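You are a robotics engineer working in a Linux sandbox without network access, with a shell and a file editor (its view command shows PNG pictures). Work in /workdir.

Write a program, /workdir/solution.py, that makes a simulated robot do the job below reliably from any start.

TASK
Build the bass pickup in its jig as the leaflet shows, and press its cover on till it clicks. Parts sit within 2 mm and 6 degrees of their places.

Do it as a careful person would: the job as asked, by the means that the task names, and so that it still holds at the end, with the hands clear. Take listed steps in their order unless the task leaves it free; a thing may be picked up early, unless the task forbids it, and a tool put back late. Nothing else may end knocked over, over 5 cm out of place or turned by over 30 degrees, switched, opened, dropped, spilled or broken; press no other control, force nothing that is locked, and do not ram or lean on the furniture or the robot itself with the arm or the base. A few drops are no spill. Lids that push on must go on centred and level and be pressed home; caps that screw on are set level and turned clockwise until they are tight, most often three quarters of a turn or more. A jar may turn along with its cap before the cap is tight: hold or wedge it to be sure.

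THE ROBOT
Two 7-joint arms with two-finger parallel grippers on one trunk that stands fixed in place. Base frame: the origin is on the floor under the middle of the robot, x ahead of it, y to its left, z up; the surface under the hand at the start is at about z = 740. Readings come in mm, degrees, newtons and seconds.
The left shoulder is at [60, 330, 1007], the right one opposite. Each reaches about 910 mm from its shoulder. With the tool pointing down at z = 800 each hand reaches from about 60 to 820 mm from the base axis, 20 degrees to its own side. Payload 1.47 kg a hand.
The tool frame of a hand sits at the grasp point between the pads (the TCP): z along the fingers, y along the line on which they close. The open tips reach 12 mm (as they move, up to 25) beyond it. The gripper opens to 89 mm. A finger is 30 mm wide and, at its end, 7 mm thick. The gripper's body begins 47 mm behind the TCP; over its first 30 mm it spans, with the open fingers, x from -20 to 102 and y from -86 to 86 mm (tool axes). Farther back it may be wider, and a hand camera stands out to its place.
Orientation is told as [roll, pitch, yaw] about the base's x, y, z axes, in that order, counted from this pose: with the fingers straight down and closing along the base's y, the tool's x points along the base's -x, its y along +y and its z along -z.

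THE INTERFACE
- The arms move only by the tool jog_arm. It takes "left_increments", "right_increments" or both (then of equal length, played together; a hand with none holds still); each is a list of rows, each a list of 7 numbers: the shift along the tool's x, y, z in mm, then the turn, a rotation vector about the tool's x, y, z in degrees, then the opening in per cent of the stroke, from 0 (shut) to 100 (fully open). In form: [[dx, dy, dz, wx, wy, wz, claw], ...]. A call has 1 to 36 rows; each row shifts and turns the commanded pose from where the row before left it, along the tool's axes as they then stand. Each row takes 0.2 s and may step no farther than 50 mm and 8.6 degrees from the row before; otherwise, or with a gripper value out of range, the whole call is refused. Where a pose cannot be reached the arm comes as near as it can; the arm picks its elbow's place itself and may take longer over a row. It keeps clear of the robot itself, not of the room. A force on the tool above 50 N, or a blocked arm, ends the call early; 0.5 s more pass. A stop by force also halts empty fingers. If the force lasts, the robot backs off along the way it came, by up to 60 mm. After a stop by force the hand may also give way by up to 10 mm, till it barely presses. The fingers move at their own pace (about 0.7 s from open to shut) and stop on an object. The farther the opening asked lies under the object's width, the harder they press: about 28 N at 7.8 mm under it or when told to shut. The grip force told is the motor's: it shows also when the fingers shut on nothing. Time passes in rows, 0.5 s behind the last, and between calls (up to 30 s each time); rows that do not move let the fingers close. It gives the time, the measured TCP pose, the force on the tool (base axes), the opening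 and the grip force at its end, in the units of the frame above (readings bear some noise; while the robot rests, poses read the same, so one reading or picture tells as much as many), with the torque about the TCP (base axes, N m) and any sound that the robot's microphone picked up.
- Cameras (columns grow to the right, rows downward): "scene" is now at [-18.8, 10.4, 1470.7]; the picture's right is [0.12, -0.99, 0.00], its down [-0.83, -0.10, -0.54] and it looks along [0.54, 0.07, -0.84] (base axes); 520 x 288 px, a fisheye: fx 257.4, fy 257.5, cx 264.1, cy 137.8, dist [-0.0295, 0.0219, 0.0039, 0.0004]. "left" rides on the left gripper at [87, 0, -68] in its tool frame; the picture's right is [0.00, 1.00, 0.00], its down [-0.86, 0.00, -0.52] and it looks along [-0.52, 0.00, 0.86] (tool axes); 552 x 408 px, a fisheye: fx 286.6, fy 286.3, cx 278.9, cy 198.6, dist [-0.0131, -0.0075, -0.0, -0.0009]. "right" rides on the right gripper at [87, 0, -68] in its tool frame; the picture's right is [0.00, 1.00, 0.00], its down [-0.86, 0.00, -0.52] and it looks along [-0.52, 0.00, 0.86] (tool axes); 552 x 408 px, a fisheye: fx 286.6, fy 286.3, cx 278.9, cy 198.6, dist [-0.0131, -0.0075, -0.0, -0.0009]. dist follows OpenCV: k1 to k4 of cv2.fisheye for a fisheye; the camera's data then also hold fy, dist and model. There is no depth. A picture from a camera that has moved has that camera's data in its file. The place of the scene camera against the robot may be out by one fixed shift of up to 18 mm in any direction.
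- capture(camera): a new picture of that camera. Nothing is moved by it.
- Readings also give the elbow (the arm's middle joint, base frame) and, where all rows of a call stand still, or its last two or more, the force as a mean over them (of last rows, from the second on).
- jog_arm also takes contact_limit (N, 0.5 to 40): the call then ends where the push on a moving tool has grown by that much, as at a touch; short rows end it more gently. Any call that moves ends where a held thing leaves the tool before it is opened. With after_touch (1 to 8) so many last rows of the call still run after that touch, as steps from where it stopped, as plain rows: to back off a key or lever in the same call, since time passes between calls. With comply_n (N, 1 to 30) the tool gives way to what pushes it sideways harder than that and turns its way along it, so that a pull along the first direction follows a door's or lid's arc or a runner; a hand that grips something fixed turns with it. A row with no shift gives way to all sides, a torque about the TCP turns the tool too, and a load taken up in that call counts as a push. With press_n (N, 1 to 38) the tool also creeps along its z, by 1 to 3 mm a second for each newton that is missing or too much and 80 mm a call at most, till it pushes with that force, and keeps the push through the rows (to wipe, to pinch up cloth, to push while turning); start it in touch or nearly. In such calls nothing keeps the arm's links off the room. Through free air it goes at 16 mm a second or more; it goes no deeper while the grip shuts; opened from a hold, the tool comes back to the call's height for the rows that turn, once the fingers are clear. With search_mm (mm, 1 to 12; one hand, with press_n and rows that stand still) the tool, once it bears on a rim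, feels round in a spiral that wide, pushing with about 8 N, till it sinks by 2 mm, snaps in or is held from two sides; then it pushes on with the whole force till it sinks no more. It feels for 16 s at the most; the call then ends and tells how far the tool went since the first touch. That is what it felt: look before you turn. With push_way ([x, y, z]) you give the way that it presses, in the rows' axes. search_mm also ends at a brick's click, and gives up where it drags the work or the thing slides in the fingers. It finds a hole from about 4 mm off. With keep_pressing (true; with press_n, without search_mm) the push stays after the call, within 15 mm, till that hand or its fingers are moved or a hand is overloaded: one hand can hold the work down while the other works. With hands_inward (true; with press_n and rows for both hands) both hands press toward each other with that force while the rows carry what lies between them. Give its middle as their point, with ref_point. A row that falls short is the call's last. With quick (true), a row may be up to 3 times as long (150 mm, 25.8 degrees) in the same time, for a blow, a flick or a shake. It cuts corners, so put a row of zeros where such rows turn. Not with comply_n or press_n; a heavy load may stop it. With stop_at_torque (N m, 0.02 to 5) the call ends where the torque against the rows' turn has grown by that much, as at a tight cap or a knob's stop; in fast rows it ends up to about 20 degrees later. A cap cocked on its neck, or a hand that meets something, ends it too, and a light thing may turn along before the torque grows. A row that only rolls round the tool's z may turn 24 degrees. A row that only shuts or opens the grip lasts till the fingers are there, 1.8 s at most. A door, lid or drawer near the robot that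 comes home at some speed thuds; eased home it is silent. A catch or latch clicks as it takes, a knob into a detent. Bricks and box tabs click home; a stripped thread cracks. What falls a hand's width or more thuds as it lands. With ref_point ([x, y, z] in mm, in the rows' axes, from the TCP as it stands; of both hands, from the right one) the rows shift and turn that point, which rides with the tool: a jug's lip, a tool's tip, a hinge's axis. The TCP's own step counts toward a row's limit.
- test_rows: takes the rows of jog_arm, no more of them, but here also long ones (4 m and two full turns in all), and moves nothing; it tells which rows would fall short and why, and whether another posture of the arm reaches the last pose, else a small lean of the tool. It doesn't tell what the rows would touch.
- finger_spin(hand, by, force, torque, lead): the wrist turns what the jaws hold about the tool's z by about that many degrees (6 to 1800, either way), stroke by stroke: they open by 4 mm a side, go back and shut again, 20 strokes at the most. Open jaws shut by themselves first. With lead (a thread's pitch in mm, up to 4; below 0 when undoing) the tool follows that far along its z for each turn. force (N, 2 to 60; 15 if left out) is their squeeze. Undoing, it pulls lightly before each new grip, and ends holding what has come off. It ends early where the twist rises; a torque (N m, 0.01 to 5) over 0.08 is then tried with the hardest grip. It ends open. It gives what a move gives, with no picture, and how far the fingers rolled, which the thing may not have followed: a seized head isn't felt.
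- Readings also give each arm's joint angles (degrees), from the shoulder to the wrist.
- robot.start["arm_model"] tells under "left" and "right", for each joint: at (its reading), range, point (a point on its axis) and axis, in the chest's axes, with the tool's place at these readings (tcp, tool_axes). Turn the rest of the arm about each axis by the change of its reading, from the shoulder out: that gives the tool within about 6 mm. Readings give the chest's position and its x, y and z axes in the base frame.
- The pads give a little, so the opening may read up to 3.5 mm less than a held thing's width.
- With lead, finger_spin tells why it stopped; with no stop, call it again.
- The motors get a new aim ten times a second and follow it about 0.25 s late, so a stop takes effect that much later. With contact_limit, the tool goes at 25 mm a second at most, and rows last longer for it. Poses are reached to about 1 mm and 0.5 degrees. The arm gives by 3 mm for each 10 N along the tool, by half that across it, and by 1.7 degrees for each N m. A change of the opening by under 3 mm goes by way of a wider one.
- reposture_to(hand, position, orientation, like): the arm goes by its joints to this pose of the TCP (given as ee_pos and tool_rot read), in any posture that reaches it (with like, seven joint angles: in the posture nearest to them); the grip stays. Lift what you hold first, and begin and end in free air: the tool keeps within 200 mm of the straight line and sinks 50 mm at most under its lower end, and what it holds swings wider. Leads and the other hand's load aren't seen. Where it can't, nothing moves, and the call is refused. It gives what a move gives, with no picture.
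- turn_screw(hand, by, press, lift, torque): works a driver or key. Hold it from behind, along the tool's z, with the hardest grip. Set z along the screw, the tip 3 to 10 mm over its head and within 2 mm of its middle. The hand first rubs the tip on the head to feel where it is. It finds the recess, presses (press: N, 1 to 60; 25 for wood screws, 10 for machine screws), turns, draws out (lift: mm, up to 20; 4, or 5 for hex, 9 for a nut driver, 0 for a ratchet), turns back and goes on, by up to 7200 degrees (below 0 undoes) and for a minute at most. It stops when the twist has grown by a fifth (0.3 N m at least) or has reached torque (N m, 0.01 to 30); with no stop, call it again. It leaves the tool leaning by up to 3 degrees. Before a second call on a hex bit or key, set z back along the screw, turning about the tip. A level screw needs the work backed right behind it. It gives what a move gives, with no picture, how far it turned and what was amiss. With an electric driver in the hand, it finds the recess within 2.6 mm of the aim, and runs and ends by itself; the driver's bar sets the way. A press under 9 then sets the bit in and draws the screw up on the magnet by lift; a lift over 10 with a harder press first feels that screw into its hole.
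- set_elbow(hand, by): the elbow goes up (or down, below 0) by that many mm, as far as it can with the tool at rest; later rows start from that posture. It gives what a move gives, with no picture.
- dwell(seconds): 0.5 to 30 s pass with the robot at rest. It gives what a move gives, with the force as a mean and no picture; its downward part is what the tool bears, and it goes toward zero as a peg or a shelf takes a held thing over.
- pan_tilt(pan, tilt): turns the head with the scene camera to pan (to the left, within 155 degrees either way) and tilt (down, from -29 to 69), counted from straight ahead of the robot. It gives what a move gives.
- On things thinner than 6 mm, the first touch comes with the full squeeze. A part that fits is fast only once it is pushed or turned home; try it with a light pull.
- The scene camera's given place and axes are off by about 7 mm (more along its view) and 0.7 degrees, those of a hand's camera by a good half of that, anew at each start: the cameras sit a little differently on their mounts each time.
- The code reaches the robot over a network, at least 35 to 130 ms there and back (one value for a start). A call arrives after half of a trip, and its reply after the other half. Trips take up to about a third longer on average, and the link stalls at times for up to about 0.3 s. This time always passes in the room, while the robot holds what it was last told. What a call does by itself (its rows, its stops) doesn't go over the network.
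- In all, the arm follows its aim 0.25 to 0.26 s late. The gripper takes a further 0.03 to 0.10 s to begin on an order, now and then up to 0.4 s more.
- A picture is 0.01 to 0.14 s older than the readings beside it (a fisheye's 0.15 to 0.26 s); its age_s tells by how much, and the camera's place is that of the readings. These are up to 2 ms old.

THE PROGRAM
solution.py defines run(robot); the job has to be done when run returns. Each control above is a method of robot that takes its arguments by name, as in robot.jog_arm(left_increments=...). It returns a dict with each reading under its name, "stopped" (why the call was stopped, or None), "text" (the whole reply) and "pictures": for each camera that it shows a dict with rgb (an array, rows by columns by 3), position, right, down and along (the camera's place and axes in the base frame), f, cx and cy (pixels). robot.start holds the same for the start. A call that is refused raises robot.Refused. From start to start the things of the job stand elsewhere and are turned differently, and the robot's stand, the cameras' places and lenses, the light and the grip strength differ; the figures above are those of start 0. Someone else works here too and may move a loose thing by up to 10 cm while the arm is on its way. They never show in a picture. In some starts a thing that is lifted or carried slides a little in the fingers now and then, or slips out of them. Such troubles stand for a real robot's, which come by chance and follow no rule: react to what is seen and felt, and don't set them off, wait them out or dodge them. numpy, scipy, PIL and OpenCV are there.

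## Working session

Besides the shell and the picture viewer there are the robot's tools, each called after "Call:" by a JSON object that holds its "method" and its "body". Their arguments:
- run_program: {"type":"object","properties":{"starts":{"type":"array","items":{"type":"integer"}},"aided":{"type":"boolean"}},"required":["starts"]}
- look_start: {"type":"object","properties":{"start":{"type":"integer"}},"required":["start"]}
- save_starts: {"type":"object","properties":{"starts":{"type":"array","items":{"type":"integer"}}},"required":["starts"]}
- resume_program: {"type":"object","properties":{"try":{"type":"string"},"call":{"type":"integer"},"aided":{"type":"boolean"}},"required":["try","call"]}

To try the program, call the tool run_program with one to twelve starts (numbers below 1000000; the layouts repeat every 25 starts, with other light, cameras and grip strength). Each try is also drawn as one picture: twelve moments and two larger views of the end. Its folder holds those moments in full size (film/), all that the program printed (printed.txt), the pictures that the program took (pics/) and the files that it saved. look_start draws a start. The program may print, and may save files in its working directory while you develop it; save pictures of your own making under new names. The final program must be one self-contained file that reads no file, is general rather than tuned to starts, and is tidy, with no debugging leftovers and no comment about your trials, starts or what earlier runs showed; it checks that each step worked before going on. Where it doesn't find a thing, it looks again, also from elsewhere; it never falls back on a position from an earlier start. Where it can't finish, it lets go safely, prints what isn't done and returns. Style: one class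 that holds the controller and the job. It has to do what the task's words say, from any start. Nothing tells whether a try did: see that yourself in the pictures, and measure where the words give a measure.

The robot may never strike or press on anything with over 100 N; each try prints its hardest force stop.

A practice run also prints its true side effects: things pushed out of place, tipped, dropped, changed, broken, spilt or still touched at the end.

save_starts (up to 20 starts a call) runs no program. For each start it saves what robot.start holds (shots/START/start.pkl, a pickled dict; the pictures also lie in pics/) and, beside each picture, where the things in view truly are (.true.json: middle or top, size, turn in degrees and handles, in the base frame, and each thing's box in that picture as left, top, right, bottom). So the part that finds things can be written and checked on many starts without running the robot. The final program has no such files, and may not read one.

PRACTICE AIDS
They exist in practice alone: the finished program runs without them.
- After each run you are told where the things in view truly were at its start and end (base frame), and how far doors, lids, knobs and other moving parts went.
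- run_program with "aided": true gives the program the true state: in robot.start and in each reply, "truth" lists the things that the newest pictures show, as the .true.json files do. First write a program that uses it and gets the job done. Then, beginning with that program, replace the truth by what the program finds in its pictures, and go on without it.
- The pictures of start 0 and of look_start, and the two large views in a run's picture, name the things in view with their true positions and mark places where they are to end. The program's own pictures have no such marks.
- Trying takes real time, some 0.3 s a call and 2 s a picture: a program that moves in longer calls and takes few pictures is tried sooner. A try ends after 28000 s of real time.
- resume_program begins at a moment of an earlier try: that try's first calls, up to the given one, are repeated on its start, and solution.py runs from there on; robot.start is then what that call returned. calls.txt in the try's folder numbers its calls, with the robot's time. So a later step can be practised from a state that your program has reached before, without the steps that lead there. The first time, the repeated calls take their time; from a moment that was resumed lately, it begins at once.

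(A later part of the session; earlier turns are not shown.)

View /workdir/v/m.png

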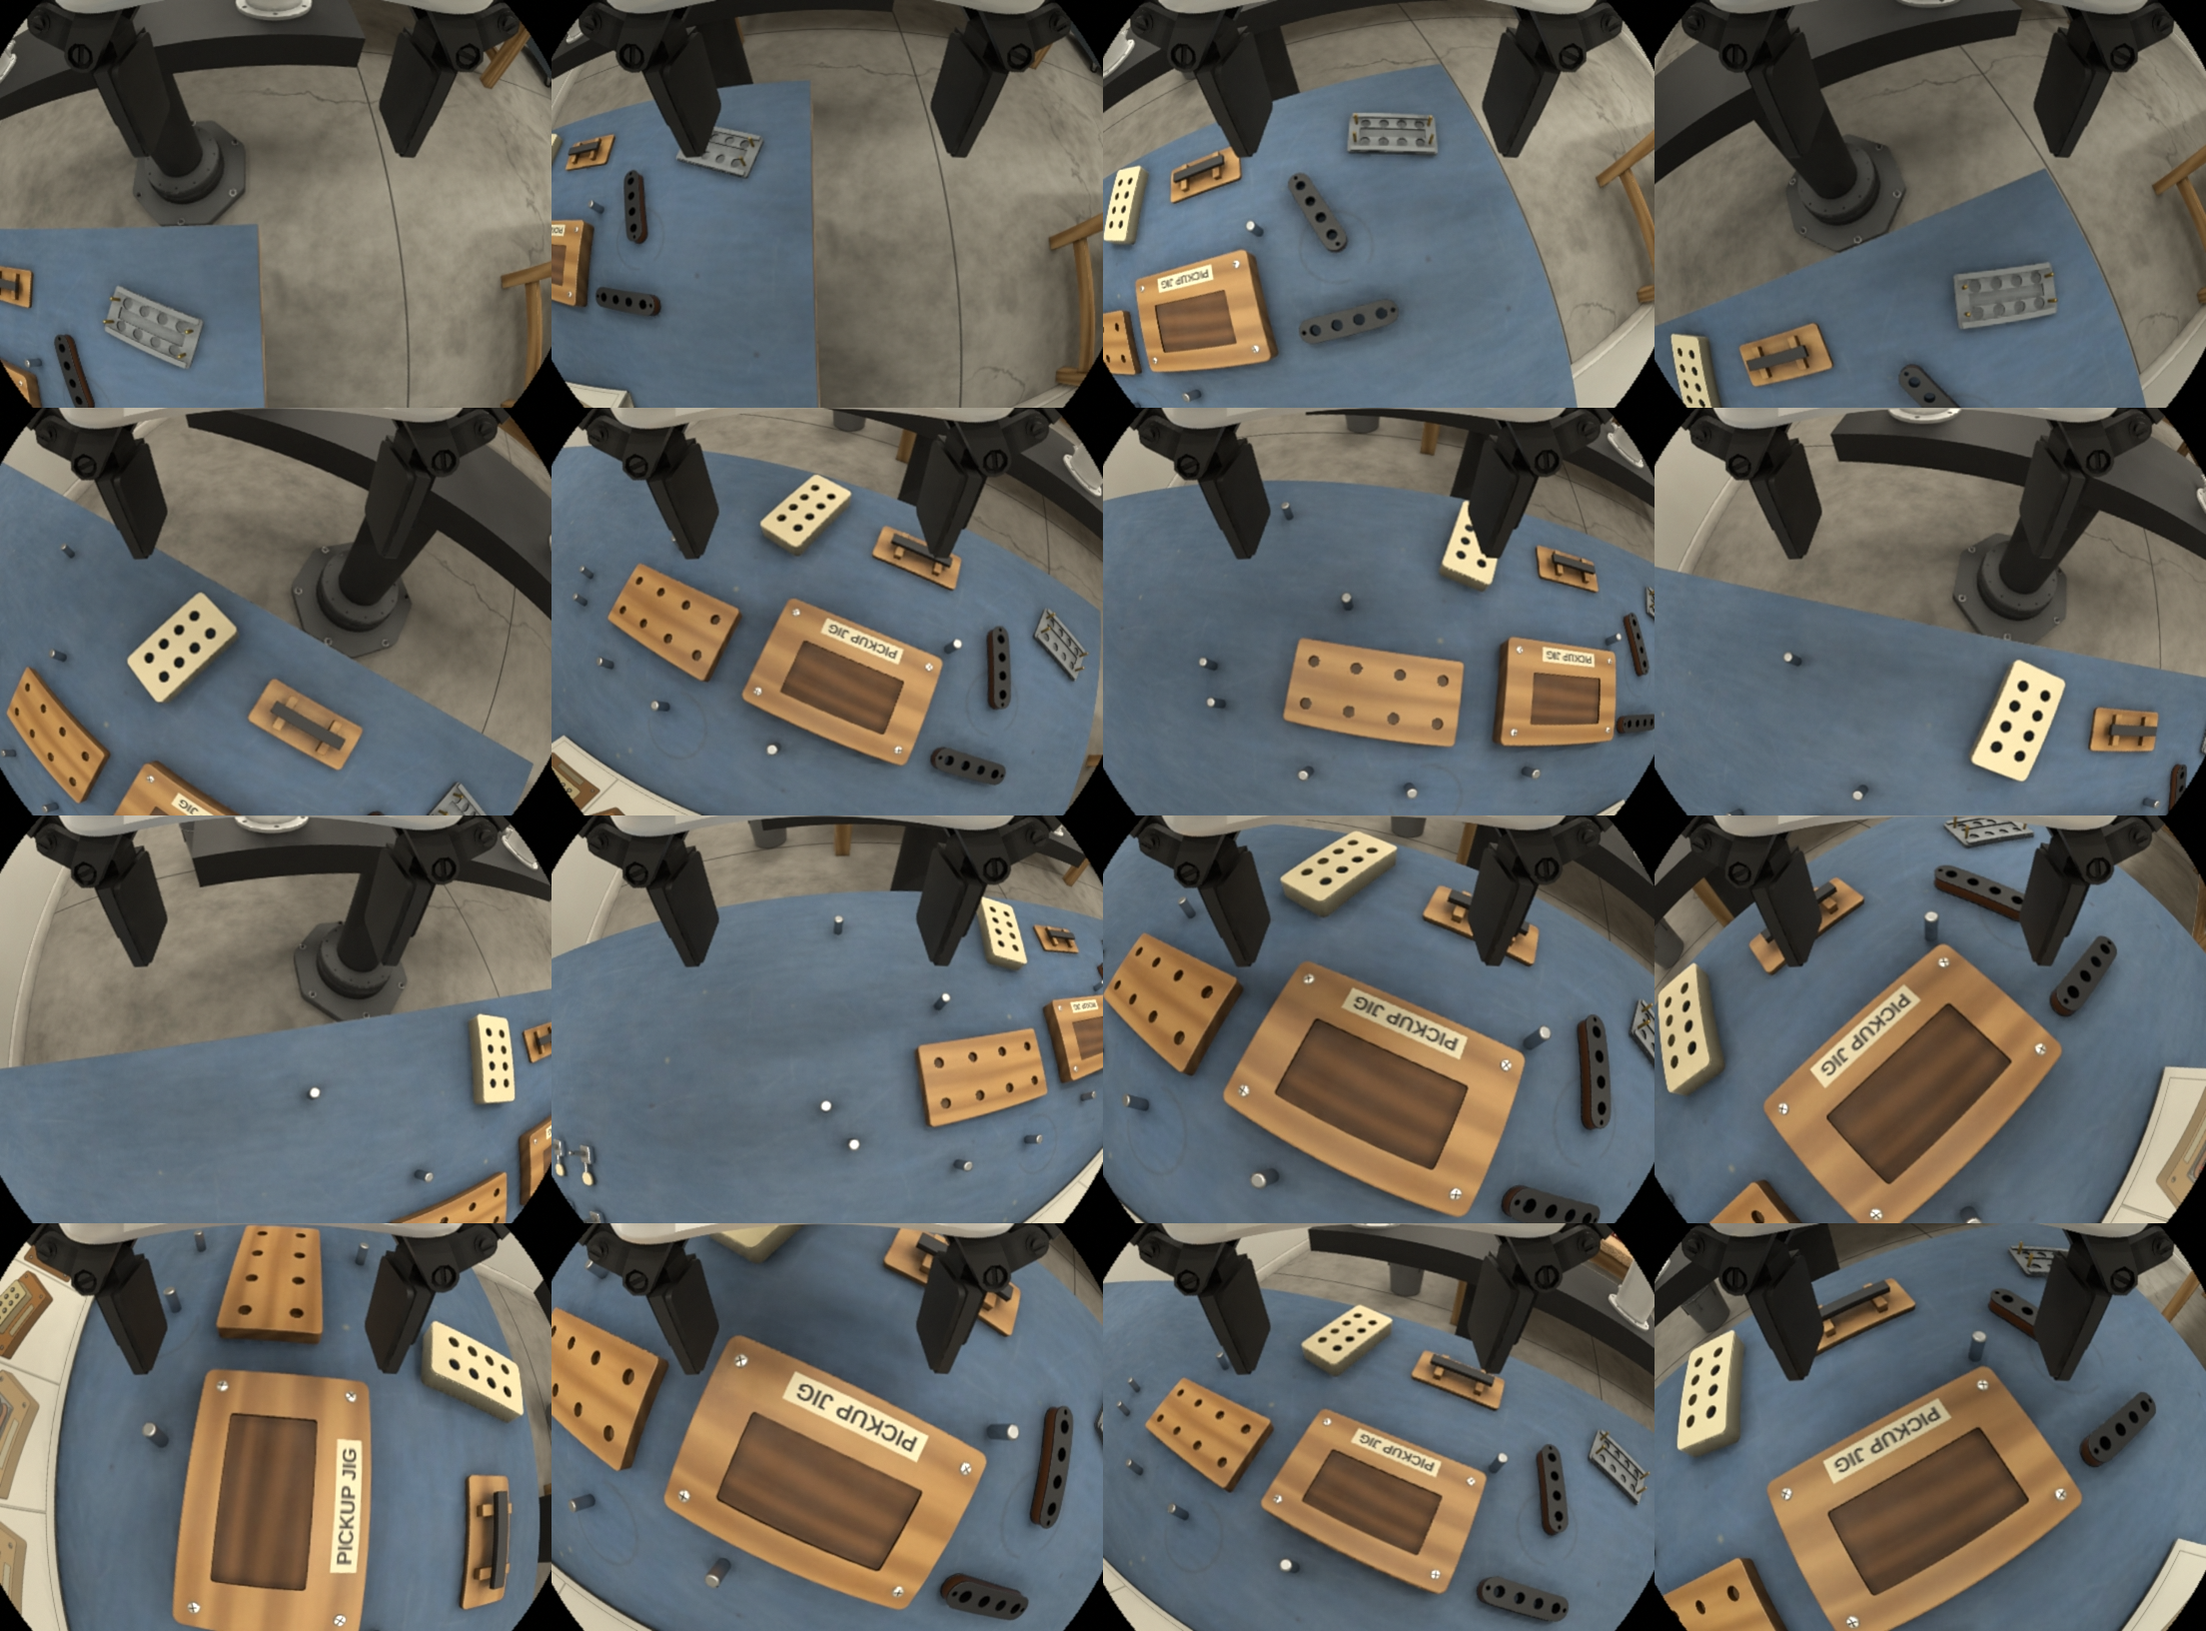

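Call:
{"method": "run_program", "body": {"starts": [25,27,28,29,30,31,32,33,34,35,36], "aided": true}}

```text
start 25: the program ran to its end; ended at 138 s after 100 calls; force stops 0; side effects: none; picture: runs/016_start25/film.png
truly, at the start (base frame, mm): pickup baseplate middle [588.0, 238.0, 750.0], turned -102.0 degrees; ferrite bar middle [541.0, 103.0, 757.0], turned -97.0 degrees; wound coil middle [603.0, 36.0, 746.0], turned -95.0 degrees; wound coil middle [699.0, 322.0, 746.0], turned 147.0 degrees; pole piece middle [491.0, 215.0, 752.0], turned 129.0 degrees; pole piece middle [683.0, 192.0, 752.0], turned 156.0 degrees; pole piece middle [575.0, -75.0, 752.0], turned 37.0 degrees; pole piece middle [759.0, 115.0, 752.0], turned -86.0 degrees; pole piece middle [503.0, -90.0, 752.0], turned 81.0 degrees; pole piece middle [671.0, 261.0, 752.0], turned 5.0 degrees; pole piece middle [558.0, -3.0, 752.0], turned 38.0 degrees; pole piece middle [592.0, 159.0, 752.0], turned 63.0 degrees; pickup cover middle [531.0, -176.0, 750.0], turned 173.0 degrees; magnet rest middle [541.0, 103.0, 747.0], turned -97.0 degrees; pole holder middle [685.0, -130.0, 747.0], turned -90.0 degrees
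truly, at the end (base frame, mm): pickup baseplate middle [588.0, 238.0, 750.0], turned -102.0 degrees; ferrite bar middle [541.0, 103.0, 757.0], turned -97.0 degrees; wound coil middle [603.0, 36.0, 746.0], turned -95.0 degrees; wound coil middle [699.0, 322.0, 746.0], turned 147.0 degrees; pole piece middle [491.0, 215.0, 752.0], turned 129.0 degrees; pole piece middle [683.0, 192.0, 752.0], turned 156.0 degrees; pole piece middle [575.0, -75.0, 752.0], turned 37.0 degrees; pole piece middle [759.0, 115.0, 752.0], turned -86.0 degrees; pole piece middle [503.0, -90.0, 752.0], turned 81.0 degrees; pole piece middle [671.0, 261.0, 752.0], turned 5.0 degrees; pole piece middle [558.0, -3.0, 752.0], turned 38.0 degrees; pole piece middle [592.0, 159.0, 752.0], turned 63.0 degrees; pickup cover middle [531.0, -176.0, 750.0], turned 173.0 degrees; magnet rest middle [541.0, 103.0, 747.0], turned -97.0 degrees; pole holder middle [685.0, -130.0, 747.0], turned -90.0 degrees; leaflet middle [923.0, 93.0, 873.0], turned -84.0 degrees
new s leaflet [923.0, 93.0, 873.0]
new s tuning machine [755.0, -574.0, 758.0]
new s tuning machine [755.0, -636.0, 758.0]
new s tuning machine [837.0, -574.0, 758.0]
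right 0 10 0 [628.  30. 829.] [16.4, 43.0, 21.2, 84.0, -19.8, 46.4, 11.6]
right -70 12 0 [630.  95. 827.] [39.0, 57.2, 2.4, 54.6, -15.1, 66.2, 83.7]
right 70 12 0 [687.   4. 827.] [6.8, 62.4, 37.0, 54.3, -22.3, 67.3, -68.6]
right 0 32 0 [613.  21. 794.] [27.0, 36.0, 3.0, 111.9, -20.9, 0.2, 17.3]
right 0 0 5 [644.  41. 892.] [22.8, 46.7, 16.3, 63.8, -13.0, 66.1, 6.1]
left 0 10 0 [625.  82. 829.] [9.0, 31.6, 16.6, 102.0, -14.0, 38.1, 9.2]
left -70 12 0 [679. 117. 827.] [-7.9, 47.6, 33.2, 80.3, -14.9, 55.4, -70.0]
left 70 12 0 [635.  19. 827.] [33.8, 42.7, -2.7, 80.0, -11.8, 55.5, 84.9]
left 0 32 0 [608.  90. 794.] [20.0, 28.9, -1.3, 124.2, -31.4, -5.8, 27.5]
left 0 0 0 [652.  70. 895.] [7.9, 41.3, 23.9, 73.1, -16.7, 69.0, 8.7]

start 27: the program ran to its end; ended at 145 s after 100 calls; force stops 0; side effects: none; picture: runs/016_start27/film.png
truly, at the start (base frame, mm): pickup baseplate middle [446.0, 225.0, 751.0], turned -139.0 degrees; ferrite bar middle [459.0, 71.0, 757.0], turned -105.0 degrees; wound coil middle [621.0, 312.0, 746.0], turned 33.0 degrees; wound coil middle [636.0, 205.0, 746.0], turned 55.0 degrees; pole piece middle [509.0, -151.0, 752.0], turned -92.0 degrees; pole piece middle [421.0, -22.0, 752.0], turned 12.0 degrees; pole piece middle [642.0, -77.0, 752.0], turned 169.0 degrees; pole piece middle [675.0, 88.0, 752.0], turned 153.0 degrees; pole piece middle [366.0, 147.0, 752.0], turned -79.0 degrees; pole piece middle [749.0, -172.0, 752.0], turned -42.0 degrees; pole piece middle [457.0, -48.0, 752.0], turned 25.0 degrees; pole piece middle [616.0, -239.0, 752.0], turned 37.0 degrees; pickup cover middle [416.0, -166.0, 750.0], turned -46.0 degrees; pole holder middle [585.0, -130.0, 747.0], turned -90.0 degrees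; magnet rest middle [459.0, 71.0, 747.0], turned -105.0 degrees; leaflet middle [836.0, 94.0, 873.0], turned -97.0 degrees
truly, at the end (base frame, mm): pickup baseplate middle [446.0, 225.0, 751.0], turned -139.0 degrees; ferrite bar middle [459.0, 71.0, 757.0], turned -105.0 degrees; wound coil middle [621.0, 312.0, 746.0], turned 33.0 degrees; wound coil middle [636.0, 205.0, 746.0], turned 55.0 degrees; pole piece middle [509.0, -151.0, 752.0], turned -92.0 degrees; pole piece middle [421.0, -22.0, 752.0], turned 12.0 degrees; pole piece middle [642.0, -77.0, 752.0], turned 169.0 degrees; pole piece middle [675.0, 88.0, 752.0], turned 153.0 degrees; pole piece middle [366.0, 147.0, 752.0], turned -79.0 degrees; pole piece middle [457.0, -48.0, 752.0], turned 25.0 degrees; pole piece middle [616.0, -239.0, 752.0], turned 37.0 degrees; pickup cover middle [416.0, -166.0, 750.0], turned -46.0 degrees; magnet rest middle [459.0, 71.0, 747.0], turned -105.0 degrees; pole holder middle [585.0, -130.0, 747.0], turned -90.0 degrees; leaflet middle [836.0, 94.0, 873.0], turned -97.0 degrees; tuning machine middle [655.0, -574.0, 758.0], turned -90.0 degrees
new s tuning machine [655.0, -574.0, 758.0]
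new s tuning machine [656.0, -636.0, 758.0]
new s tuning machine [737.0, -574.0, 758.0]
right 0 10 0 [531.  27. 829.] [13.9, 28.9, 25.4, 108.1, -20.0, 37.0, 13.3]
right -70 12 0 [527.  91. 827.] [39.4, 37.8, 7.8, 88.4, -20.6, 53.4, 90.7]
right 70 12 0 [592.   5. 827.] [-3.9, 46.4, 43.2, 88.4, -22.2, 53.7, -65.6]
right 0 32 0 [516.  16. 794.] [36.3, 25.6, -2.9, 131.1, -19.7, -9.1, 17.4]
right 0 0 0 [555.  45. 895.] [23.5, 34.2, 18.2, 83.2, -11.2, 64.2, 6.4]
left 0 10 0 [526.  86. 829.] [8.1, 17.0, 19.7, 124.4, -10.9, 30.0, 8.1]
left -70 12 0 [583. 117. 827.] [-12.7, 30.9, 35.0, 107.5, -7.9, 44.4, -74.2]
left 70 12 0 [533.  21. 827.] [33.7, 26.4, 3.4, 106.7, -18.6, 46.2, 91.8]
left 0 32 0 [510.  94. 794.] [41.8, 19.8, -21.4, 143.0, -33.7, -16.7, 31.1]
left 0 0 0 [553.  72. 895.] [-4.6, 24.9, 37.4, 102.0, -17.5, 59.0, 11.5]

start 28: the program ran to its end; ended at 134 s after 100 calls; force stops 0; side effects: none; picture: runs/016_start28/film.png
truly, at the start (base frame, mm): pickup baseplate middle [518.0, 202.0, 750.0], turned 65.0 degrees; ferrite bar middle [441.0, 34.0, 757.0], turned -95.0 degrees; wound coil middle [661.0, 234.0, 746.0], turned 36.0 degrees; wound coil middle [651.0, 141.0, 746.0], turned 168.0 degrees; pole piece middle [506.0, 6.0, 752.0], turned 168.0 degrees; pole piece middle [474.0, -198.0, 752.0], turned 3.0 degrees; pole piece middle [582.0, -362.0, 752.0], turned -102.0 degrees; pole piece middle [697.0, -75.0, 752.0], turned -63.0 degrees; pole piece middle [569.0, -188.0, 752.0], turned -179.0 degrees; pole piece middle [543.0, 122.0, 752.0], turned 62.0 degrees; pole piece middle [524.0, -185.0, 752.0], turned -74.0 degrees; pickup cover middle [502.0, -103.0, 750.0], turned -126.0 degrees; magnet rest middle [441.0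, 34.0, 747.0], turned -95.0 degrees; pole holder middle [635.0, -180.0, 747.0], turned -90.0 degrees
truly, at the end (base frame, mm): pickup baseplate middle [518.0, 202.0, 750.0], turned 65.0 degrees; ferrite bar middle [441.0, 34.0, 757.0], turned -95.0 degrees; wound coil middle [661.0, 234.0, 746.0], turned 36.0 degrees; wound coil middle [651.0, 141.0, 746.0], turned 168.0 degrees; pole piece middle [506.0, 6.0, 752.0], turned 168.0 degrees; pole piece middle [474.0, -198.0, 752.0], turned 3.0 degrees; pole piece middle [582.0, -362.0, 752.0], turned -102.0 degrees; pole piece middle [697.0, -75.0, 752.0], turned -63.0 degrees; pole piece middle [569.0, -188.0, 752.0], turned -179.0 degrees; pole piece middle [543.0, 122.0, 752.0], turned 62.0 degrees; pole piece middle [524.0, -185.0, 752.0], turned -74.0 degrees; pole piece middle [681.0, 24.0, 752.0], turned -37.0 degrees; pickup cover middle [502.0, -103.0, 750.0], turned -126.0 degrees; magnet rest middle [441.0, 34.0, 747.0], turned -95.0 degrees; pole holder middle [635.0, -180.0, 747.0], turned -90.0 degrees; leaflet middle [885.0, 14.0, 873.0], turned -89.0 degrees
new s pole piece [681.0, 24.0, 752.0]
new s leaflet [885.0, 14.0, 873.0]
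new s tuning machine [705.0, -624.0, 758.0]
new s tuning machine [706.0, -686.0, 758.0]
new s tuning machine [787.0, -624.0, 758.0]
right 0 10 0 [578. -18. 829.] [10.7, 31.0, 22.6, 104.6, -18.3, 37.6, 12.0]
right -70 12 0 [580.  46. 827.] [36.0, 40.6, 4.5, 83.5, -18.1, 55.1, 88.5]
right 70 12 0 [636. -46. 827.] [-6.4, 48.2, 40.5, 83.4, -21.0, 55.6, -66.5]
right 0 32 0 [562. -28. 794.] [29.4, 27.2, -1.5, 128.2, -17.8, -7.7, 15.4]
right 0 0 0 [604.  -3. 895.] [21.2, 37.0, 13.9, 78.1, -9.1, 66.0, 5.0]
left 0 10 0 [577.  37. 829.] [11.6, 28.1, 19.6, 107.8, -14.9, 36.6, 9.9]
left -70 12 0 [634.  67. 827.] [-7.0, 44.5, 37.2, 87.8, -16.8, 52.7, -68.6]
left 70 12 0 [581. -27. 827.] [37.9, 38.6, 0.1, 86.8, -14.8, 53.2, 87.3]
left 0 32 0 [561.  46. 794.] [28.9, 26.6, -5.2, 128.6, -34.6, -8.5, 31.2]
left 0 0 0 [603.  22. 895.] [9.3, 36.9, 27.8, 81.5, -17.8, 66.0, 10.2]

start 29: the program ran to its end; ended at 143 s after 100 calls; force stops 0; side effects: none; picture: runs/016_start29/film.png
truly, at the start (base frame, mm): pickup baseplate middle [508.0, 157.0, 751.0], turned -170.0 degrees; ferrite bar middle [517.0, -23.0, 757.0], turned -96.0 degrees; wound coil middle [617.0, 221.0, 746.0], turned 131.0 degrees; wound coil middle [740.0, 186.0, 746.0], turned -146.0 degrees; pole piece middle [587.0, 18.0, 752.0], turned 63.0 degrees; pole piece middle [592.0, 111.0, 752.0], turned -75.0 degrees; pole piece middle [602.0, -303.0, 752.0], turned -123.0 degrees; pole piece middle [632.0, -303.0, 752.0], turned 95.0 degrees; pole piece middle [496.0, 67.0, 752.0], turned 124.0 degrees; pole piece middle [582.0, -264.0, 752.0], turned 27.0 degrees; pole piece middle [521.0, -222.0, 752.0], turned -114.0 degrees; pole piece middle [451.0, -79.0, 752.0], turned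 68.0 degrees; pickup cover middle [570.0, -142.0, 750.0], turned -143.0 degrees; magnet rest middle [517.0, -23.0, 747.0], turned -96.0 degrees; pole holder middle [685.0, -180.0, 747.0], turned -90.0 degrees
truly, at the end (base frame, mm): pickup baseplate middle [508.0, 157.0, 751.0], turned -170.0 degrees; ferrite bar middle [517.0, -23.0, 757.0], turned -96.0 degrees; wound coil middle [617.0, 221.0, 746.0], turned 131.0 degrees; wound coil middle [740.0, 186.0, 746.0], turned -146.0 degrees; pole piece middle [587.0, 18.0, 752.0], turned 63.0 degrees; pole piece middle [592.0, 111.0, 752.0], turned -75.0 degrees; pole piece middle [602.0, -303.0, 752.0], turned -123.0 degrees; pole piece middle [632.0, -303.0, 752.0], turned 95.0 degrees; pole piece middle [496.0, 67.0, 752.0], turned 124.0 degrees; pole piece middle [582.0, -264.0, 752.0], turned 27.0 degrees; pole piece middle [521.0, -222.0, 752.0], turned -114.0 degrees; pole piece middle [451.0, -79.0, 752.0], turned 68.0 degrees; pickup cover middle [570.0, -142.0, 750.0], turned -143.0 degrees; magnet rest middle [517.0, -23.0, 747.0], turned -96.0 degrees; pole holder middle [685.0, -180.0, 747.0], turned -90.0 degrees; leaflet middle [939.0, -4.0, 873.0], turned -77.0 degrees
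new s leaflet [939.0, -4.0, 873.0]
new s tuning machine [755.0, -624.0, 758.0]
new s tuning machine [837.0, -624.0, 758.0]
right 0 10 0 [627. -17. 829.] [11.7, 38.0, 21.0, 92.5, -18.8, 42.7, 11.4]
right -70 12 0 [632.  48. 827.] [35.3, 50.3, 2.3, 66.8, -15.4, 61.5, 85.0]
right 70 12 0 [684. -47. 827.] [-1.1, 56.3, 37.7, 66.4, -21.5, 62.6, -67.7]
right 0 32 0 [611. -26. 794.] [23.8, 32.6, 2.3, 118.0, -21.1, -2.6, 17.6]
right 0 0 0 [653.  -2. 895.] [20.8, 48.1, 14.7, 59.6, -11.5, 73.3, 5.4]
left 0 10 0 [626.  35. 829.] [12.4, 35.6, 17.8, 95.8, -15.2, 40.6, 9.6]
left -70 12 0 [682.  67. 827.] [-3.0, 53.5, 36.0, 71.1, -19.3, 60.4, -68.6]
left 70 12 0 [633. -29. 827.] [36.3, 47.8, -1.3, 71.2, -12.5, 58.9, 84.1]
left 0 32 0 [610.  44. 794.] [20.8, 32.0, 2.1, 118.7, -32.5, -3.0, 27.7]
left 0 0 0 [653.  22. 895.] [13.7, 46.9, 23.8, 63.6, -18.0, 72.8, 8.2]

start 30: the program ran to its end; ended at 132 s after 100 calls; force stops 0; side effects: none; picture: runs/016_start30/film.png
truly, at the start (base frame, mm): pickup baseplate middle [461.0, 280.0, 750.0], turned 66.0 degrees; ferrite bar middle [464.0, 36.0, 757.0], turned -89.0 degrees; wound coil middle [546.0, 7.0, 746.0], turned 101.0 degrees; wound coil middle [515.0, 171.0, 746.0], turned 153.0 degrees; pole piece middle [551.0, -90.0, 752.0], turned 75.0 degrees; pole piece middle [444.0, -73.0, 752.0], turned -171.0 degrees; pole piece middle [531.0, -118.0, 752.0], turned -20.0 degrees; pole piece middle [615.0, -241.0, 752.0], turned -62.0 degrees; pole piece middle [505.0, 115.0, 752.0], turned 55.0 degrees; pole piece middle [742.0, -193.0, 752.0], turned 35.0 degrees; pole piece middle [706.0, -99.0, 752.0], turned 30.0 degrees; pole piece middle [670.0, -227.0, 752.0], turned 21.0 degrees; pickup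 cover middle [542.0, -229.0, 750.0], turned -93.0 degrees; magnet rest middle [464.0, 36.0, 747.0], turned -89.0 degrees; pole holder middle [635.0, -130.0, 747.0], turned -90.0 degrees
truly, at the end (base frame, mm): pickup baseplate middle [461.0, 280.0, 750.0], turned 66.0 degrees; ferrite bar middle [464.0, 36.0, 757.0], turned -89.0 degrees; wound coil middle [546.0, 7.0, 746.0], turned 101.0 degrees; wound coil middle [515.0, 171.0, 746.0], turned 153.0 degrees; pole piece middle [551.0, -90.0, 752.0], turned 75.0 degrees; pole piece middle [444.0, -73.0, 752.0], turned -171.0 degrees; pole piece middle [531.0, -118.0, 752.0], turned -20.0 degrees; pole piece middle [615.0, -241.0, 752.0], turned -62.0 degrees; pole piece middle [505.0, 115.0, 752.0], turned 55.0 degrees; pole piece middle [706.0, -99.0, 752.0], turned 30.0 degrees; pole piece middle [670.0, -227.0, 752.0], turned 21.0 degrees; pickup cover middle [542.0, -229.0, 750.0], turned -93.0 degrees; magnet rest middle [464.0, 36.0, 747.0], turned -89.0 degrees; pole holder middle [635.0, -130.0, 747.0], turned -90.0 degrees; leaflet middle [894.0, 13.0, 873.0], turned -91.0 degrees; tuning machine middle [705.0, -574.0, 758.0], turned -90.0 degrees
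new s tuning machine [705.0, -574.0, 758.0]
new s leaflet [894.0, 13.0, 873.0]
new s tuning machine [706.0, -636.0, 758.0]
new s tuning machine [787.0, -574.0, 758.0]
right 0 10 0 [580.  29. 829.] [14.9, 35.3, 23.2, 97.5, -20.0, 40.8, 12.6]
right -70 12 0 [578.  93. 827.] [39.5, 46.0, 4.5, 74.4, -17.6, 58.2, 87.3]
right 70 12 0 [639.   4. 827.] [0.5, 53.1, 40.3, 74.5, -22.7, 59.4, -66.4]
right 0 32 0 [564.  18. 794.] [30.9, 31.0, 0.1, 121.6, -23.1, -5.0, 20.0]
right 0 0 0 [604.  46. 895.] [24.3, 43.5, 16.5, 67.9, -11.8, 70.0, 5.7]
left 0 10 0 [575.  84. 829.] [9.0, 24.1, 17.5, 113.5, -12.7, 34.0, 9.0]
left -70 12 0 [631. 117. 827.] [-11.7, 39.4, 35.2, 94.8, -12.8, 49.8, -71.1]
left 70 12 0 [584.  20. 827.] [34.6, 33.6, -0.6, 95.2, -14.8, 49.6, 88.1]
left 0 32 0 [559.  92. 794.] [28.6, 24.0, -9.5, 134.1, -33.4, -11.8, 30.2]
left 0 0 0 [602.  71. 895.] [2.8, 32.0, 29.1, 89.6, -17.1, 62.6, 10.5]

start 31: the program ran to its end; ended at 137 s after 100 calls; force stops 0; side effects: none; picture: runs/016_start31/film.png
truly, at the start (base frame, mm): pickup baseplate middle [615.0, 140.0, 751.0], turned -7.0 degrees; ferrite bar middle [508.0, 78.0, 757.0], turned -109.0 degrees; wound coil middle [433.0, -33.0, 746.0], turned 90.0 degrees; wound coil middle [478.0, 182.0, 746.0], turned -157.0 degrees; pole piece middle [732.0, -7.0, 752.0], turned -39.0 degrees; pole piece middle [728.0, -163.0, 752.0], turned -136.0 degrees; pole piece middle [741.0, -55.0, 752.0], turned -85.0 degrees; pole piece middle [541.0, -60.0, 752.0], turned -109.0 degrees; pole piece middle [733.0, 31.0, 752.0], turned -101.0 degrees; pole piece middle [738.0, -117.0, 752.0], turned -11.0 degrees; pole piece middle [740.0, -316.0, 752.0], turned -132.0 degrees; pickup cover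 middle [520.0, -129.0, 750.0], turned -158.0 degrees; magnet rest middle [508.0, 78.0, 747.0], turned -109.0 degrees; pole holder middle [635.0, -180.0, 747.0], turned -90.0 degrees
truly, at the end (base frame, mm): pickup baseplate middle [615.0, 140.0, 751.0], turned -7.0 degrees; ferrite bar middle [508.0, 78.0, 757.0], turned -109.0 degrees; wound coil middle [433.0, -33.0, 746.0], turned 90.0 degrees; wound coil middle [478.0, 182.0, 746.0], turned -157.0 degrees; pole piece middle [732.0, -7.0, 752.0], turned -39.0 degrees; pole piece middle [728.0, -163.0, 752.0], turned -136.0 degrees; pole piece middle [741.0, -55.0, 752.0], turned -85.0 degrees; pole piece middle [541.0, -60.0, 752.0], turned -109.0 degrees; pole piece middle [733.0, 31.0, 752.0], turned -101.0 degrees; pole piece middle [738.0, -117.0, 752.0], turned -11.0 degrees; pole piece middle [676.0, 39.0, 752.0], turned 25.0 degrees; pickup cover middle [520.0, -129.0, 750.0], turned -158.0 degrees; magnet rest middle [508.0, 78.0, 747.0], turned -109.0 degrees; pole holder middle [635.0, -180.0, 747.0], turned -90.0 degrees; leaflet middle [875.0, -60.0, 873.0], turned -92.0 degrees
new s pole piece [676.0, 39.0, 752.0]
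new s leaflet [875.0, -60.0, 873.0]
new s tuning machine [705.0, -624.0, 758.0]
new s tuning machine [706.0, -686.0, 758.0]
new s tuning machine [787.0, -624.0, 758.0]
right 0 10 0 [578. -18. 829.] [10.4, 30.6, 22.9, 105.0, -18.3, 37.6, 12.0]
right -70 12 0 [580.  46. 827.] [35.8, 40.4, 4.8, 83.8, -18.6, 54.9, 88.7]
right 70 12 0 [636. -46. 827.] [-6.7, 47.9, 40.5, 84.1, -21.0, 55.0, -66.5]
right 0 32 0 [562. -28. 794.] [30.2, 27.3, -2.4, 128.2, -18.1, -7.8, 16.0]
right 0 0 0 [604.  -3. 895.] [19.6, 36.8, 16.0, 78.6, -10.2, 65.9, 5.7]
left 0 10 0 [577.  37. 829.] [12.1, 28.3, 18.9, 107.6, -14.6, 36.4, 9.7]
left -70 12 0 [634.  67. 827.] [-6.6, 44.4, 36.7, 87.4, -16.3, 53.2, -68.9]
left 70 12 0 [581. -27. 827.] [37.9, 38.0, -0.2, 88.0, -14.6, 52.2, 86.8]
left 0 32 0 [561.  46. 794.] [28.0, 26.2, -4.5, 128.8, -34.8, -8.1, 31.0]
left 0 0 0 [603.  22. 895.] [9.5, 36.8, 27.7, 81.7, -17.9, 65.8, 10.4]

start 32: the program ran to its end; ended at 134 s after 100 calls; force stops 0; side effects: none; picture: runs/016_start32/film.png
truly, at the start (base frame, mm): pickup baseplate middle [421.0, 377.0, 750.0], turned 120.0 degrees; ferrite bar middle [471.0, 85.0, 757.0], turned -83.0 degrees; wound coil middle [536.0, 277.0, 746.0], turned 161.0 degrees; wound coil middle [456.0, 222.0, 746.0], turned 100.0 degrees; pole piece middle [469.0, -29.0, 752.0], turned 4.0 degrees; pole piece middle [547.0, 23.0, 752.0], turned -122.0 degrees; pole piece middle [662.0, -147.0, 752.0], turned -28.0 degrees; pole piece middle [641.0, -230.0, 752.0], turned 33.0 degrees; pole piece middle [502.0, -120.0, 752.0], turned 23.0 degrees; pole piece middle [399.0, 36.0, 752.0], turned -151.0 degrees; pole piece middle [661.0, -38.0, 752.0], turned -101.0 degrees; pickup cover middle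 [428.0, -178.0, 750.0], turned 84.0 degrees; pole holder middle [585.0, -80.0, 747.0], turned -90.0 degrees; magnet rest middle [471.0, 85.0, 747.0], turned -83.0 degrees; leaflet middle [802.0, 101.0, 873.0], turned -94.0 degrees
truly, at the end (base frame, mm): pickup baseplate middle [421.0, 377.0, 750.0], turned 120.0 degrees; ferrite bar middle [471.0, 85.0, 757.0], turned -83.0 degrees; wound coil middle [536.0, 277.0, 746.0], turned 161.0 degrees; wound coil middle [456.0, 222.0, 746.0], turned 100.0 degrees; pole piece middle [469.0, -29.0, 752.0], turned 4.0 degrees; pole piece middle [547.0, 23.0, 752.0], turned -122.0 degrees; pole piece middle [662.0, -147.0, 752.0], turned -28.0 degrees; pole piece middle [641.0, -230.0, 752.0], turned 33.0 degrees; pole piece middle [624.0, 95.0, 752.0], turned -132.0 degrees; pole piece middle [502.0, -120.0, 752.0], turned 23.0 degrees; pole piece middle [399.0, 36.0, 752.0], turned -151.0 degrees; pole piece middle [661.0, -38.0, 752.0], turned -101.0 degrees; pickup cover middle [428.0, -178.0, 750.0], turned 84.0 degrees; magnet rest middle [471.0, 85.0, 747.0], turned -83.0 degrees; pole holder middle [585.0, -80.0, 747.0], turned -90.0 degrees; leaflet middle [802.0, 101.0, 873.0], turned -94.0 degrees
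new s pole piece [624.0, 95.0, 752.0]
new s tuning machine [655.0, -524.0, 758.0]
new s tuning machine [655.0, -586.0, 758.0]
new s tuning machine [737.0, -524.0, 758.0]
right 0 10 0 [533.  74. 829.] [18.7, 34.4, 25.4, 99.5, -21.5, 40.5, 13.8]
right -70 12 0 [525. 138. 827.] [43.9, 44.3, 6.9, 77.3, -19.8, 57.8, 88.7]
right 70 12 0 [595.  56. 827.] [4.4, 52.4, 42.0, 77.0, -24.0, 58.7, -65.4]
right 0 32 0 [519.  62. 794.] [36.6, 29.6, -0.3, 123.4, -26.3, -5.6, 22.8]
right 0 0 0 [556.  94. 895.] [28.1, 41.6, 19.0, 71.4, -13.1, 69.0, 6.6]
left 0 10 0 [524. 132. 829.] [3.6, 13.7, 19.4, 129.0, -9.0, 28.7, 6.5]
left -70 12 0 [578. 167. 827.] [-13.9, 25.6, 29.9, 113.0, -0.8, 42.2, -79.1]
left 70 12 0 [536.  68. 827.] [30.1, 22.7, 2.5, 112.5, -18.6, 44.1, 92.5]
left 0 32 0 [507. 139. 794.] [46.4, 18.8, -31.7, 146.7, -38.5, -19.3, 36.1]
left 0 0 0 [552. 120. 895.] [-10.3, 19.9, 37.0, 108.3, -14.3, 56.1, 9.8]

start 33: the program ran to its end; ended at 140 s after 100 calls; force stops 0; side effects: none; picture: runs/016_start33/film.png
truly, at the start (base frame, mm): pickup baseplate middle [555.0, 264.0, 750.0], turned -83.0 degrees; ferrite bar middle [535.0, -11.0, 757.0], turned -63.0 degrees; wound coil middle [649.0, 157.0, 746.0], turned 67.0 degrees; wound coil middle [501.0, 129.0, 746.0], turned -83.0 degrees; pole piece middle [548.0, -309.0, 752.0], turned -95.0 degrees; pole piece middle [607.0, -107.0, 752.0], turned 53.0 degrees; pole piece middle [464.0, -25.0, 752.0], turned 9.0 degrees; pole piece middle [562.0, 62.0, 752.0], turned 9.0 degrees; pole piece middle [753.0, -120.0, 752.0], turned 107.0 degrees; pole piece middle [764.0, 128.0, 752.0], turned 9.0 degrees; pole piece middle [556.0, 105.0, 752.0], turned 79.0 degrees; pole piece middle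 [669.0, -329.0, 752.0], turned -74.0 degrees; pickup cover middle [519.0, -158.0, 750.0], turned -92.0 degrees; magnet rest middle [535.0, -11.0, 747.0], turned -63.0 degrees
truly, at the end (base frame, mm): pickup baseplate middle [555.0, 264.0, 750.0], turned -83.0 degrees; ferrite bar middle [535.0, -11.0, 757.0], turned -63.0 degrees; wound coil middle [649.0, 157.0, 746.0], turned 67.0 degrees; wound coil middle [501.0, 129.0, 746.0], turned -83.0 degrees; pole piece middle [548.0, -309.0, 752.0], turned -95.0 degrees; pole piece middle [607.0, -107.0, 752.0], turned 53.0 degrees; pole piece middle [464.0, -25.0, 752.0], turned 9.0 degrees; pole piece middle [562.0, 62.0, 752.0], turned 9.0 degrees; pole piece middle [753.0, -120.0, 752.0], turned 107.0 degrees; pole piece middle [764.0, 128.0, 752.0], turned 9.0 degrees; pole piece middle [556.0, 105.0, 752.0], turned 79.0 degrees; pole piece middle [669.0, -329.0, 752.0], turned -74.0 degrees; pickup cover middle [519.0, -158.0, 750.0], turned -92.0 degrees; magnet rest middle [535.0, -11.0, 747.0], turned -63.0 degrees; pole holder middle [685.0, -180.0, 747.0], turned -90.0 degrees; leaflet middle [921.0, -81.0, 873.0], turned -87.0 degrees
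new s pole holder [685.0, -180.0, 747.0]
new s leaflet [921.0, -81.0, 873.0]
new s tuning machine [755.0, -624.0, 758.0]
new s tuning machine [837.0, -624.0, 758.0]
right 0 10 0 [627. -17. 829.] [11.9, 38.0, 21.0, 92.3, -18.7, 42.9, 11.5]
right -70 12 0 [632.  48. 827.] [35.4, 50.1, 2.3, 67.1, -15.1, 61.0, 85.3]
right 70 12 0 [684. -47. 827.] [-1.1, 56.6, 37.7, 66.5, -21.5, 62.2, -67.8]
right 0 32 0 [611. -26. 794.] [25.2, 32.9, 1.1, 118.0, -19.0, -3.0, 16.0]
right 0 0 0 [653.  -2. 895.] [20.4, 48.3, 15.3, 59.3, -11.7, 73.6, 5.0]
left 0 10 0 [626.  35. 829.] [12.4, 35.9, 18.0, 95.2, -15.7, 41.3, 10.0]
left -70 12 0 [682.  67. 827.] [-2.3, 53.0, 34.3, 71.2, -17.3, 59.8, -69.3]
left 70 12 0 [633. -29. 827.] [36.5, 47.4, -1.5, 71.7, -12.3, 59.1, 84.1]
left 0 32 0 [610.  44. 794.] [21.3, 31.7, 1.6, 119.1, -32.6, -3.2, 27.9]
left 0 0 0 [653.  22. 895.] [13.6, 46.8, 23.7, 63.9, -17.8, 72.7, 8.2]

start 34: the program ran to its end; ended at 142 s after 100 calls; force stops 0; side effects: none; picture: runs/016_start34/film.png
truly, at the start (base frame, mm): pickup baseplate middle [763.0, 191.0, 751.0], turned 95.0 degrees; ferrite bar middle [541.0, 116.0, 757.0], turned -88.0 degrees; wound coil middle [552.0, 224.0, 746.0], turned -63.0 degrees; wound coil middle [678.0, 325.0, 746.0], turned 13.0 degrees; pole piece middle [616.0, -40.0, 752.0], turned -25.0 degrees; pole piece middle [698.0, -210.0, 752.0], turned 152.0 degrees; pole piece middle [577.0, -125.0, 752.0], turned -109.0 degrees; pole piece middle [476.0, 66.0, 752.0], turned -150.0 degrees; pole piece middle [737.0, 99.0, 752.0], turned 177.0 degrees; pole piece middle [527.0, -106.0, 752.0], turned -122.0 degrees; pole piece middle [595.0, 97.0, 752.0], turned -7.0 degrees; pole piece middle [613.0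, 62.0, 752.0], turned -104.0 degrees; pickup cover middle [518.0, -13.0, 750.0], turned 110.0 degrees; magnet rest middle [541.0, 116.0, 747.0], turned -88.0 degrees; pole holder middle [685.0, -80.0, 747.0], turned -90.0 degrees
truly, at the end (base frame, mm): pickup baseplate middle [763.0, 191.0, 751.0], turned 95.0 degrees; ferrite bar middle [541.0, 116.0, 757.0], turned -88.0 degrees; wound coil middle [552.0, 224.0, 746.0], turned -63.0 degrees; wound coil middle [678.0, 325.0, 746.0], turned 13.0 degrees; pole piece middle [616.0, -40.0, 752.0], turned -25.0 degrees; pole piece middle [698.0, -210.0, 752.0], turned 152.0 degrees; pole piece middle [577.0, -125.0, 752.0], turned -109.0 degrees; pole piece middle [476.0, 66.0, 752.0], turned -150.0 degrees; pole piece middle [737.0, 99.0, 752.0], turned 177.0 degrees; pole piece middle [527.0, -106.0, 752.0], turned -122.0 degrees; pole piece middle [595.0, 97.0, 752.0], turned -7.0 degrees; pole piece middle [613.0, 62.0, 752.0], turned -104.0 degrees; pickup cover middle [518.0, -13.0, 750.0], turned 110.0 degrees; magnet rest middle [541.0, 116.0, 747.0], turned -88.0 degrees; pole holder middle [685.0, -80.0, 747.0], turned -90.0 degrees; leaflet middle [917.0, 127.0, 873.0], turned -92.0 degrees
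new s leaflet [917.0, 127.0, 873.0]
new s tuning machine [755.0, -524.0, 758.0]
new s tuning machine [837.0, -524.0, 758.0]
new s tuning machine [755.0, -586.0, 758.0]
right 0 10 0 [630.  78. 829.] [21.4, 48.9, 21.1, 73.8, -20.0, 50.8, 10.2]
right -70 12 5 [623. 139. 825.] [42.4, 58.9, 1.6, 53.2, -15.6, 61.3, 84.6]
right 70 12 5 [686.  51. 825.] [10.6, 64.2, 37.2, 52.8, -22.9, 62.2, -69.7]
right 0 32 0 [615.  67. 794.] [27.8, 40.2, 5.9, 104.3, -23.9, 3.9, 19.0]
right 0 0 5 [645.  89. 892.] [28.5, 55.9, 15.9, 47.6, -13.8, 72.6, 4.9]
left 0 10 0 [623. 129. 829.] [4.9, 28.4, 16.1, 106.6, -11.9, 36.7, 7.7]
left -70 12 0 [675. 167. 827.] [-13.2, 43.7, 32.3, 86.4, -12.2, 52.8, -71.6]
left 70 12 0 [638.  66. 827.] [30.2, 38.8, -2.9, 86.6, -12.7, 52.6, 85.6]
left 0 32 0 [606. 135. 794.] [17.8, 26.7, -3.5, 128.1, -31.6, -7.6, 28.0]
left 0 0 0 [652. 118. 895.] [2.9, 36.2, 22.9, 81.2, -14.7, 65.1, 8.2]

start 35: the program ran to its end; ended at 133 s after 100 calls; force stops 0; side effects: none; picture: runs/016_start35/film.png
truly, at the start (base frame, mm): pickup baseplate middle [559.0, 263.0, 751.0], turned 144.0 degrees; ferrite bar middle [531.0, 22.0, 757.0], turned -95.0 degrees; wound coil middle [707.0, 356.0, 746.0], turned -163.0 degrees; wound coil middle [546.0, 143.0, 746.0], turned -174.0 degrees; pole piece middle [464.0, 176.0, 752.0], turned 99.0 degrees; pole piece middle [618.0, -139.0, 752.0], turned -58.0 degrees; pole piece middle [581.0, 24.0, 752.0], turned 171.0 degrees; pole piece middle [612.0, -96.0, 752.0], turned -108.0 degrees; pole piece middle [592.0, -32.0, 752.0], turned -16.0 degrees; pole piece middle [750.0, -28.0, 752.0], turned -65.0 degrees; pole piece middle [503.0, -57.0, 752.0], turned 152.0 degrees; pole piece middle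 [755.0, 87.0, 752.0], turned -55.0 degrees; pickup cover middle [537.0, -184.0, 750.0], turned 94.0 degrees; magnet rest middle [531.0, 22.0, 747.0], turned -95.0 degrees; pole holder middle [685.0, -130.0, 747.0], turned -90.0 degrees
truly, at the end (base frame, mm): pickup baseplate middle [559.0, 263.0, 751.0], turned 144.0 degrees; ferrite bar middle [531.0, 22.0, 757.0], turned -95.0 degrees; wound coil middle [707.0, 356.0, 746.0], turned -163.0 degrees; wound coil middle [546.0, 143.0, 746.0], turned -174.0 degrees; pole piece middle [464.0, 176.0, 752.0], turned 99.0 degrees; pole piece middle [618.0, -139.0, 752.0], turned -58.0 degrees; pole piece middle [581.0, 24.0, 752.0], turned 171.0 degrees; pole piece middle [612.0, -96.0, 752.0], turned -108.0 degrees; pole piece middle [592.0, -32.0, 752.0], turned -16.0 degrees; pole piece middle [750.0, -28.0, 752.0], turned -65.0 degrees; pole piece middle [503.0, -57.0, 752.0], turned 152.0 degrees; pole piece middle [755.0, 87.0, 752.0], turned -55.0 degrees; pickup cover middle [537.0, -184.0, 750.0], turned 94.0 degrees; magnet rest middle [531.0, 22.0, 747.0], turned -95.0 degrees; pole holder middle [685.0, -130.0, 747.0], turned -90.0 degrees; leaflet middle [910.0, 13.0, 873.0], turned -96.0 degrees
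new s leaflet [910.0, 13.0, 873.0]
new s tuning machine [755.0, -574.0, 758.0]
new s tuning machine [755.0, -636.0, 758.0]
new s tuning machine [837.0, -574.0, 758.0]
right 0 10 0 [628.  30. 829.] [16.5, 42.9, 21.0, 84.2, -19.4, 46.0, 10.9]
right -70 12 0 [630.  95. 827.] [39.2, 57.8, 2.2, 53.3, -14.6, 66.8, 83.3]
right 70 12 0 [687.   4. 827.] [7.2, 62.5, 36.5, 53.9, -22.1, 67.4, -68.8]
right 0 32 0 [613.  21. 794.] [25.9, 36.4, 3.9, 111.5, -22.4, 0.0, 18.2]
right 0 0 5 [644.  41. 892.] [23.2, 46.6, 15.7, 63.8, -12.5, 66.1, 5.8]
left 0 10 0 [625.  82. 829.] [8.1, 32.3, 17.8, 100.8, -14.3, 39.4, 9.2]
left -70 12 0 [679. 117. 827.] [-8.4, 48.0, 33.9, 80.0, -15.6, 55.7, -69.6]
left 70 12 0 [635.  19. 827.] [34.3, 42.7, -3.4, 80.3, -11.3, 55.1, 84.6]
left 0 32 0 [608.  90. 794.] [19.6, 28.7, -0.7, 124.7, -29.5, -6.0, 25.6]
left 0 0 0 [652.  70. 895.] [8.1, 40.8, 23.4, 73.8, -16.3, 68.6, 8.4]

start 36: the program ran to its end; ended at 135 s after 100 calls; force stops 0; side effects: none; picture: runs/016_start36/film.png
truly, at the start (base frame, mm): pickup baseplate middle [492.0, 27.0, 750.0], turned -95.0 degrees; ferrite bar middle [522.0, -136.0, 757.0], turned -93.0 degrees; wound coil middle [521.0, 174.0, 746.0], turned -112.0 degrees; wound coil middle [710.0, 202.0, 746.0], turned 62.0 degrees; pole piece middle [711.0, -407.0, 752.0], turned -52.0 degrees; pole piece middle [509.0, -54.0, 752.0], turned -111.0 degrees; pole piece middle [541.0, -270.0, 752.0], turned -80.0 degrees; pole piece middle [471.0, -167.0, 752.0], turned 160.0 degrees; pole piece middle [564.0, 85.0, 752.0], turned 124.0 degrees; pole piece middle [645.0, 56.0, 752.0], turned 65.0 degrees; pole piece middle [503.0, -272.0, 752.0], turned 159.0 degrees; pole piece middle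 [718.0, -4.0, 752.0], turned 100.0 degrees; pickup cover middle [534.0, -370.0, 750.0], turned 175.0 degrees; magnet rest middle [522.0, -136.0, 747.0], turned -93.0 degrees; pole holder middle [635.0, -230.0, 747.0], turned -90.0 degrees
truly, at the end (base frame, mm): pickup baseplate middle [492.0, 27.0, 750.0], turned -95.0 degrees; ferrite bar middle [522.0, -136.0, 757.0], turned -93.0 degrees; wound coil middle [521.0, 174.0, 746.0], turned -112.0 degrees; wound coil middle [710.0, 202.0, 746.0], turned 62.0 degrees; pole piece middle [509.0, -54.0, 752.0], turned -111.0 degrees; pole piece middle [541.0, -270.0, 752.0], turned -80.0 degrees; pole piece middle [471.0, -167.0, 752.0], turned 160.0 degrees; pole piece middle [564.0, 85.0, 752.0], turned 124.0 degrees; pole piece middle [645.0, 56.0, 752.0], turned 65.0 degrees; pole piece middle [503.0, -272.0, 752.0], turned 159.0 degrees; pole piece middle [718.0, -4.0, 752.0], turned 100.0 degrees; pickup cover middle [534.0, -370.0, 750.0], turned 175.0 degrees; magnet rest middle [522.0, -136.0, 747.0], turned -93.0 degrees; pole holder middle [635.0, -230.0, 747.0], turned -90.0 degrees; leaflet middle [888.0, -12.0, 873.0], turned -95.0 degrees
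new s leaflet [888.0, -12.0, 873.0]
new s tuning machine [706.0, -674.0, 758.0]
right 0 10 0 [576. -65. 829.] [6.7, 26.6, 22.0, 110.9, -16.3, 35.3, 11.2]
right -70 12 0 [583.  -1. 827.] [31.7, 35.5, 4.9, 92.2, -18.9, 51.4, 90.1]
right 70 12 0 [632. -97. 827.] [-12.8, 43.1, 40.1, 91.7, -18.5, 51.9, -67.4]
right 0 32 0 [560. -74. 794.] [28.7, 24.3, -4.4, 133.7, -14.8, -10.1, 13.3]
right 0 0 0 [603. -51. 895.] [16.3, 31.3, 14.1, 87.0, -8.3, 62.7, 4.9]
left 0 10 0 [579. -10. 829.] [14.9, 33.2, 21.1, 100.1, -17.5, 39.9, 11.4]
left -70 12 0 [638.  16. 827.] [-1.4, 50.5, 38.9, 78.3, -21.0, 57.2, -66.9]
left 70 12 0 [579. -74. 827.] [40.3, 43.4, 1.6, 78.7, -15.4, 56.5, 86.8]
left 0 32 0 [563.   0. 794.] [29.0, 29.8, -1.3, 122.7, -37.1, -5.7, 32.7]
left 0 0 0 [604. -26. 895.] [15.8, 43.0, 27.2, 71.3, -19.5, 70.3, 9.9]
```

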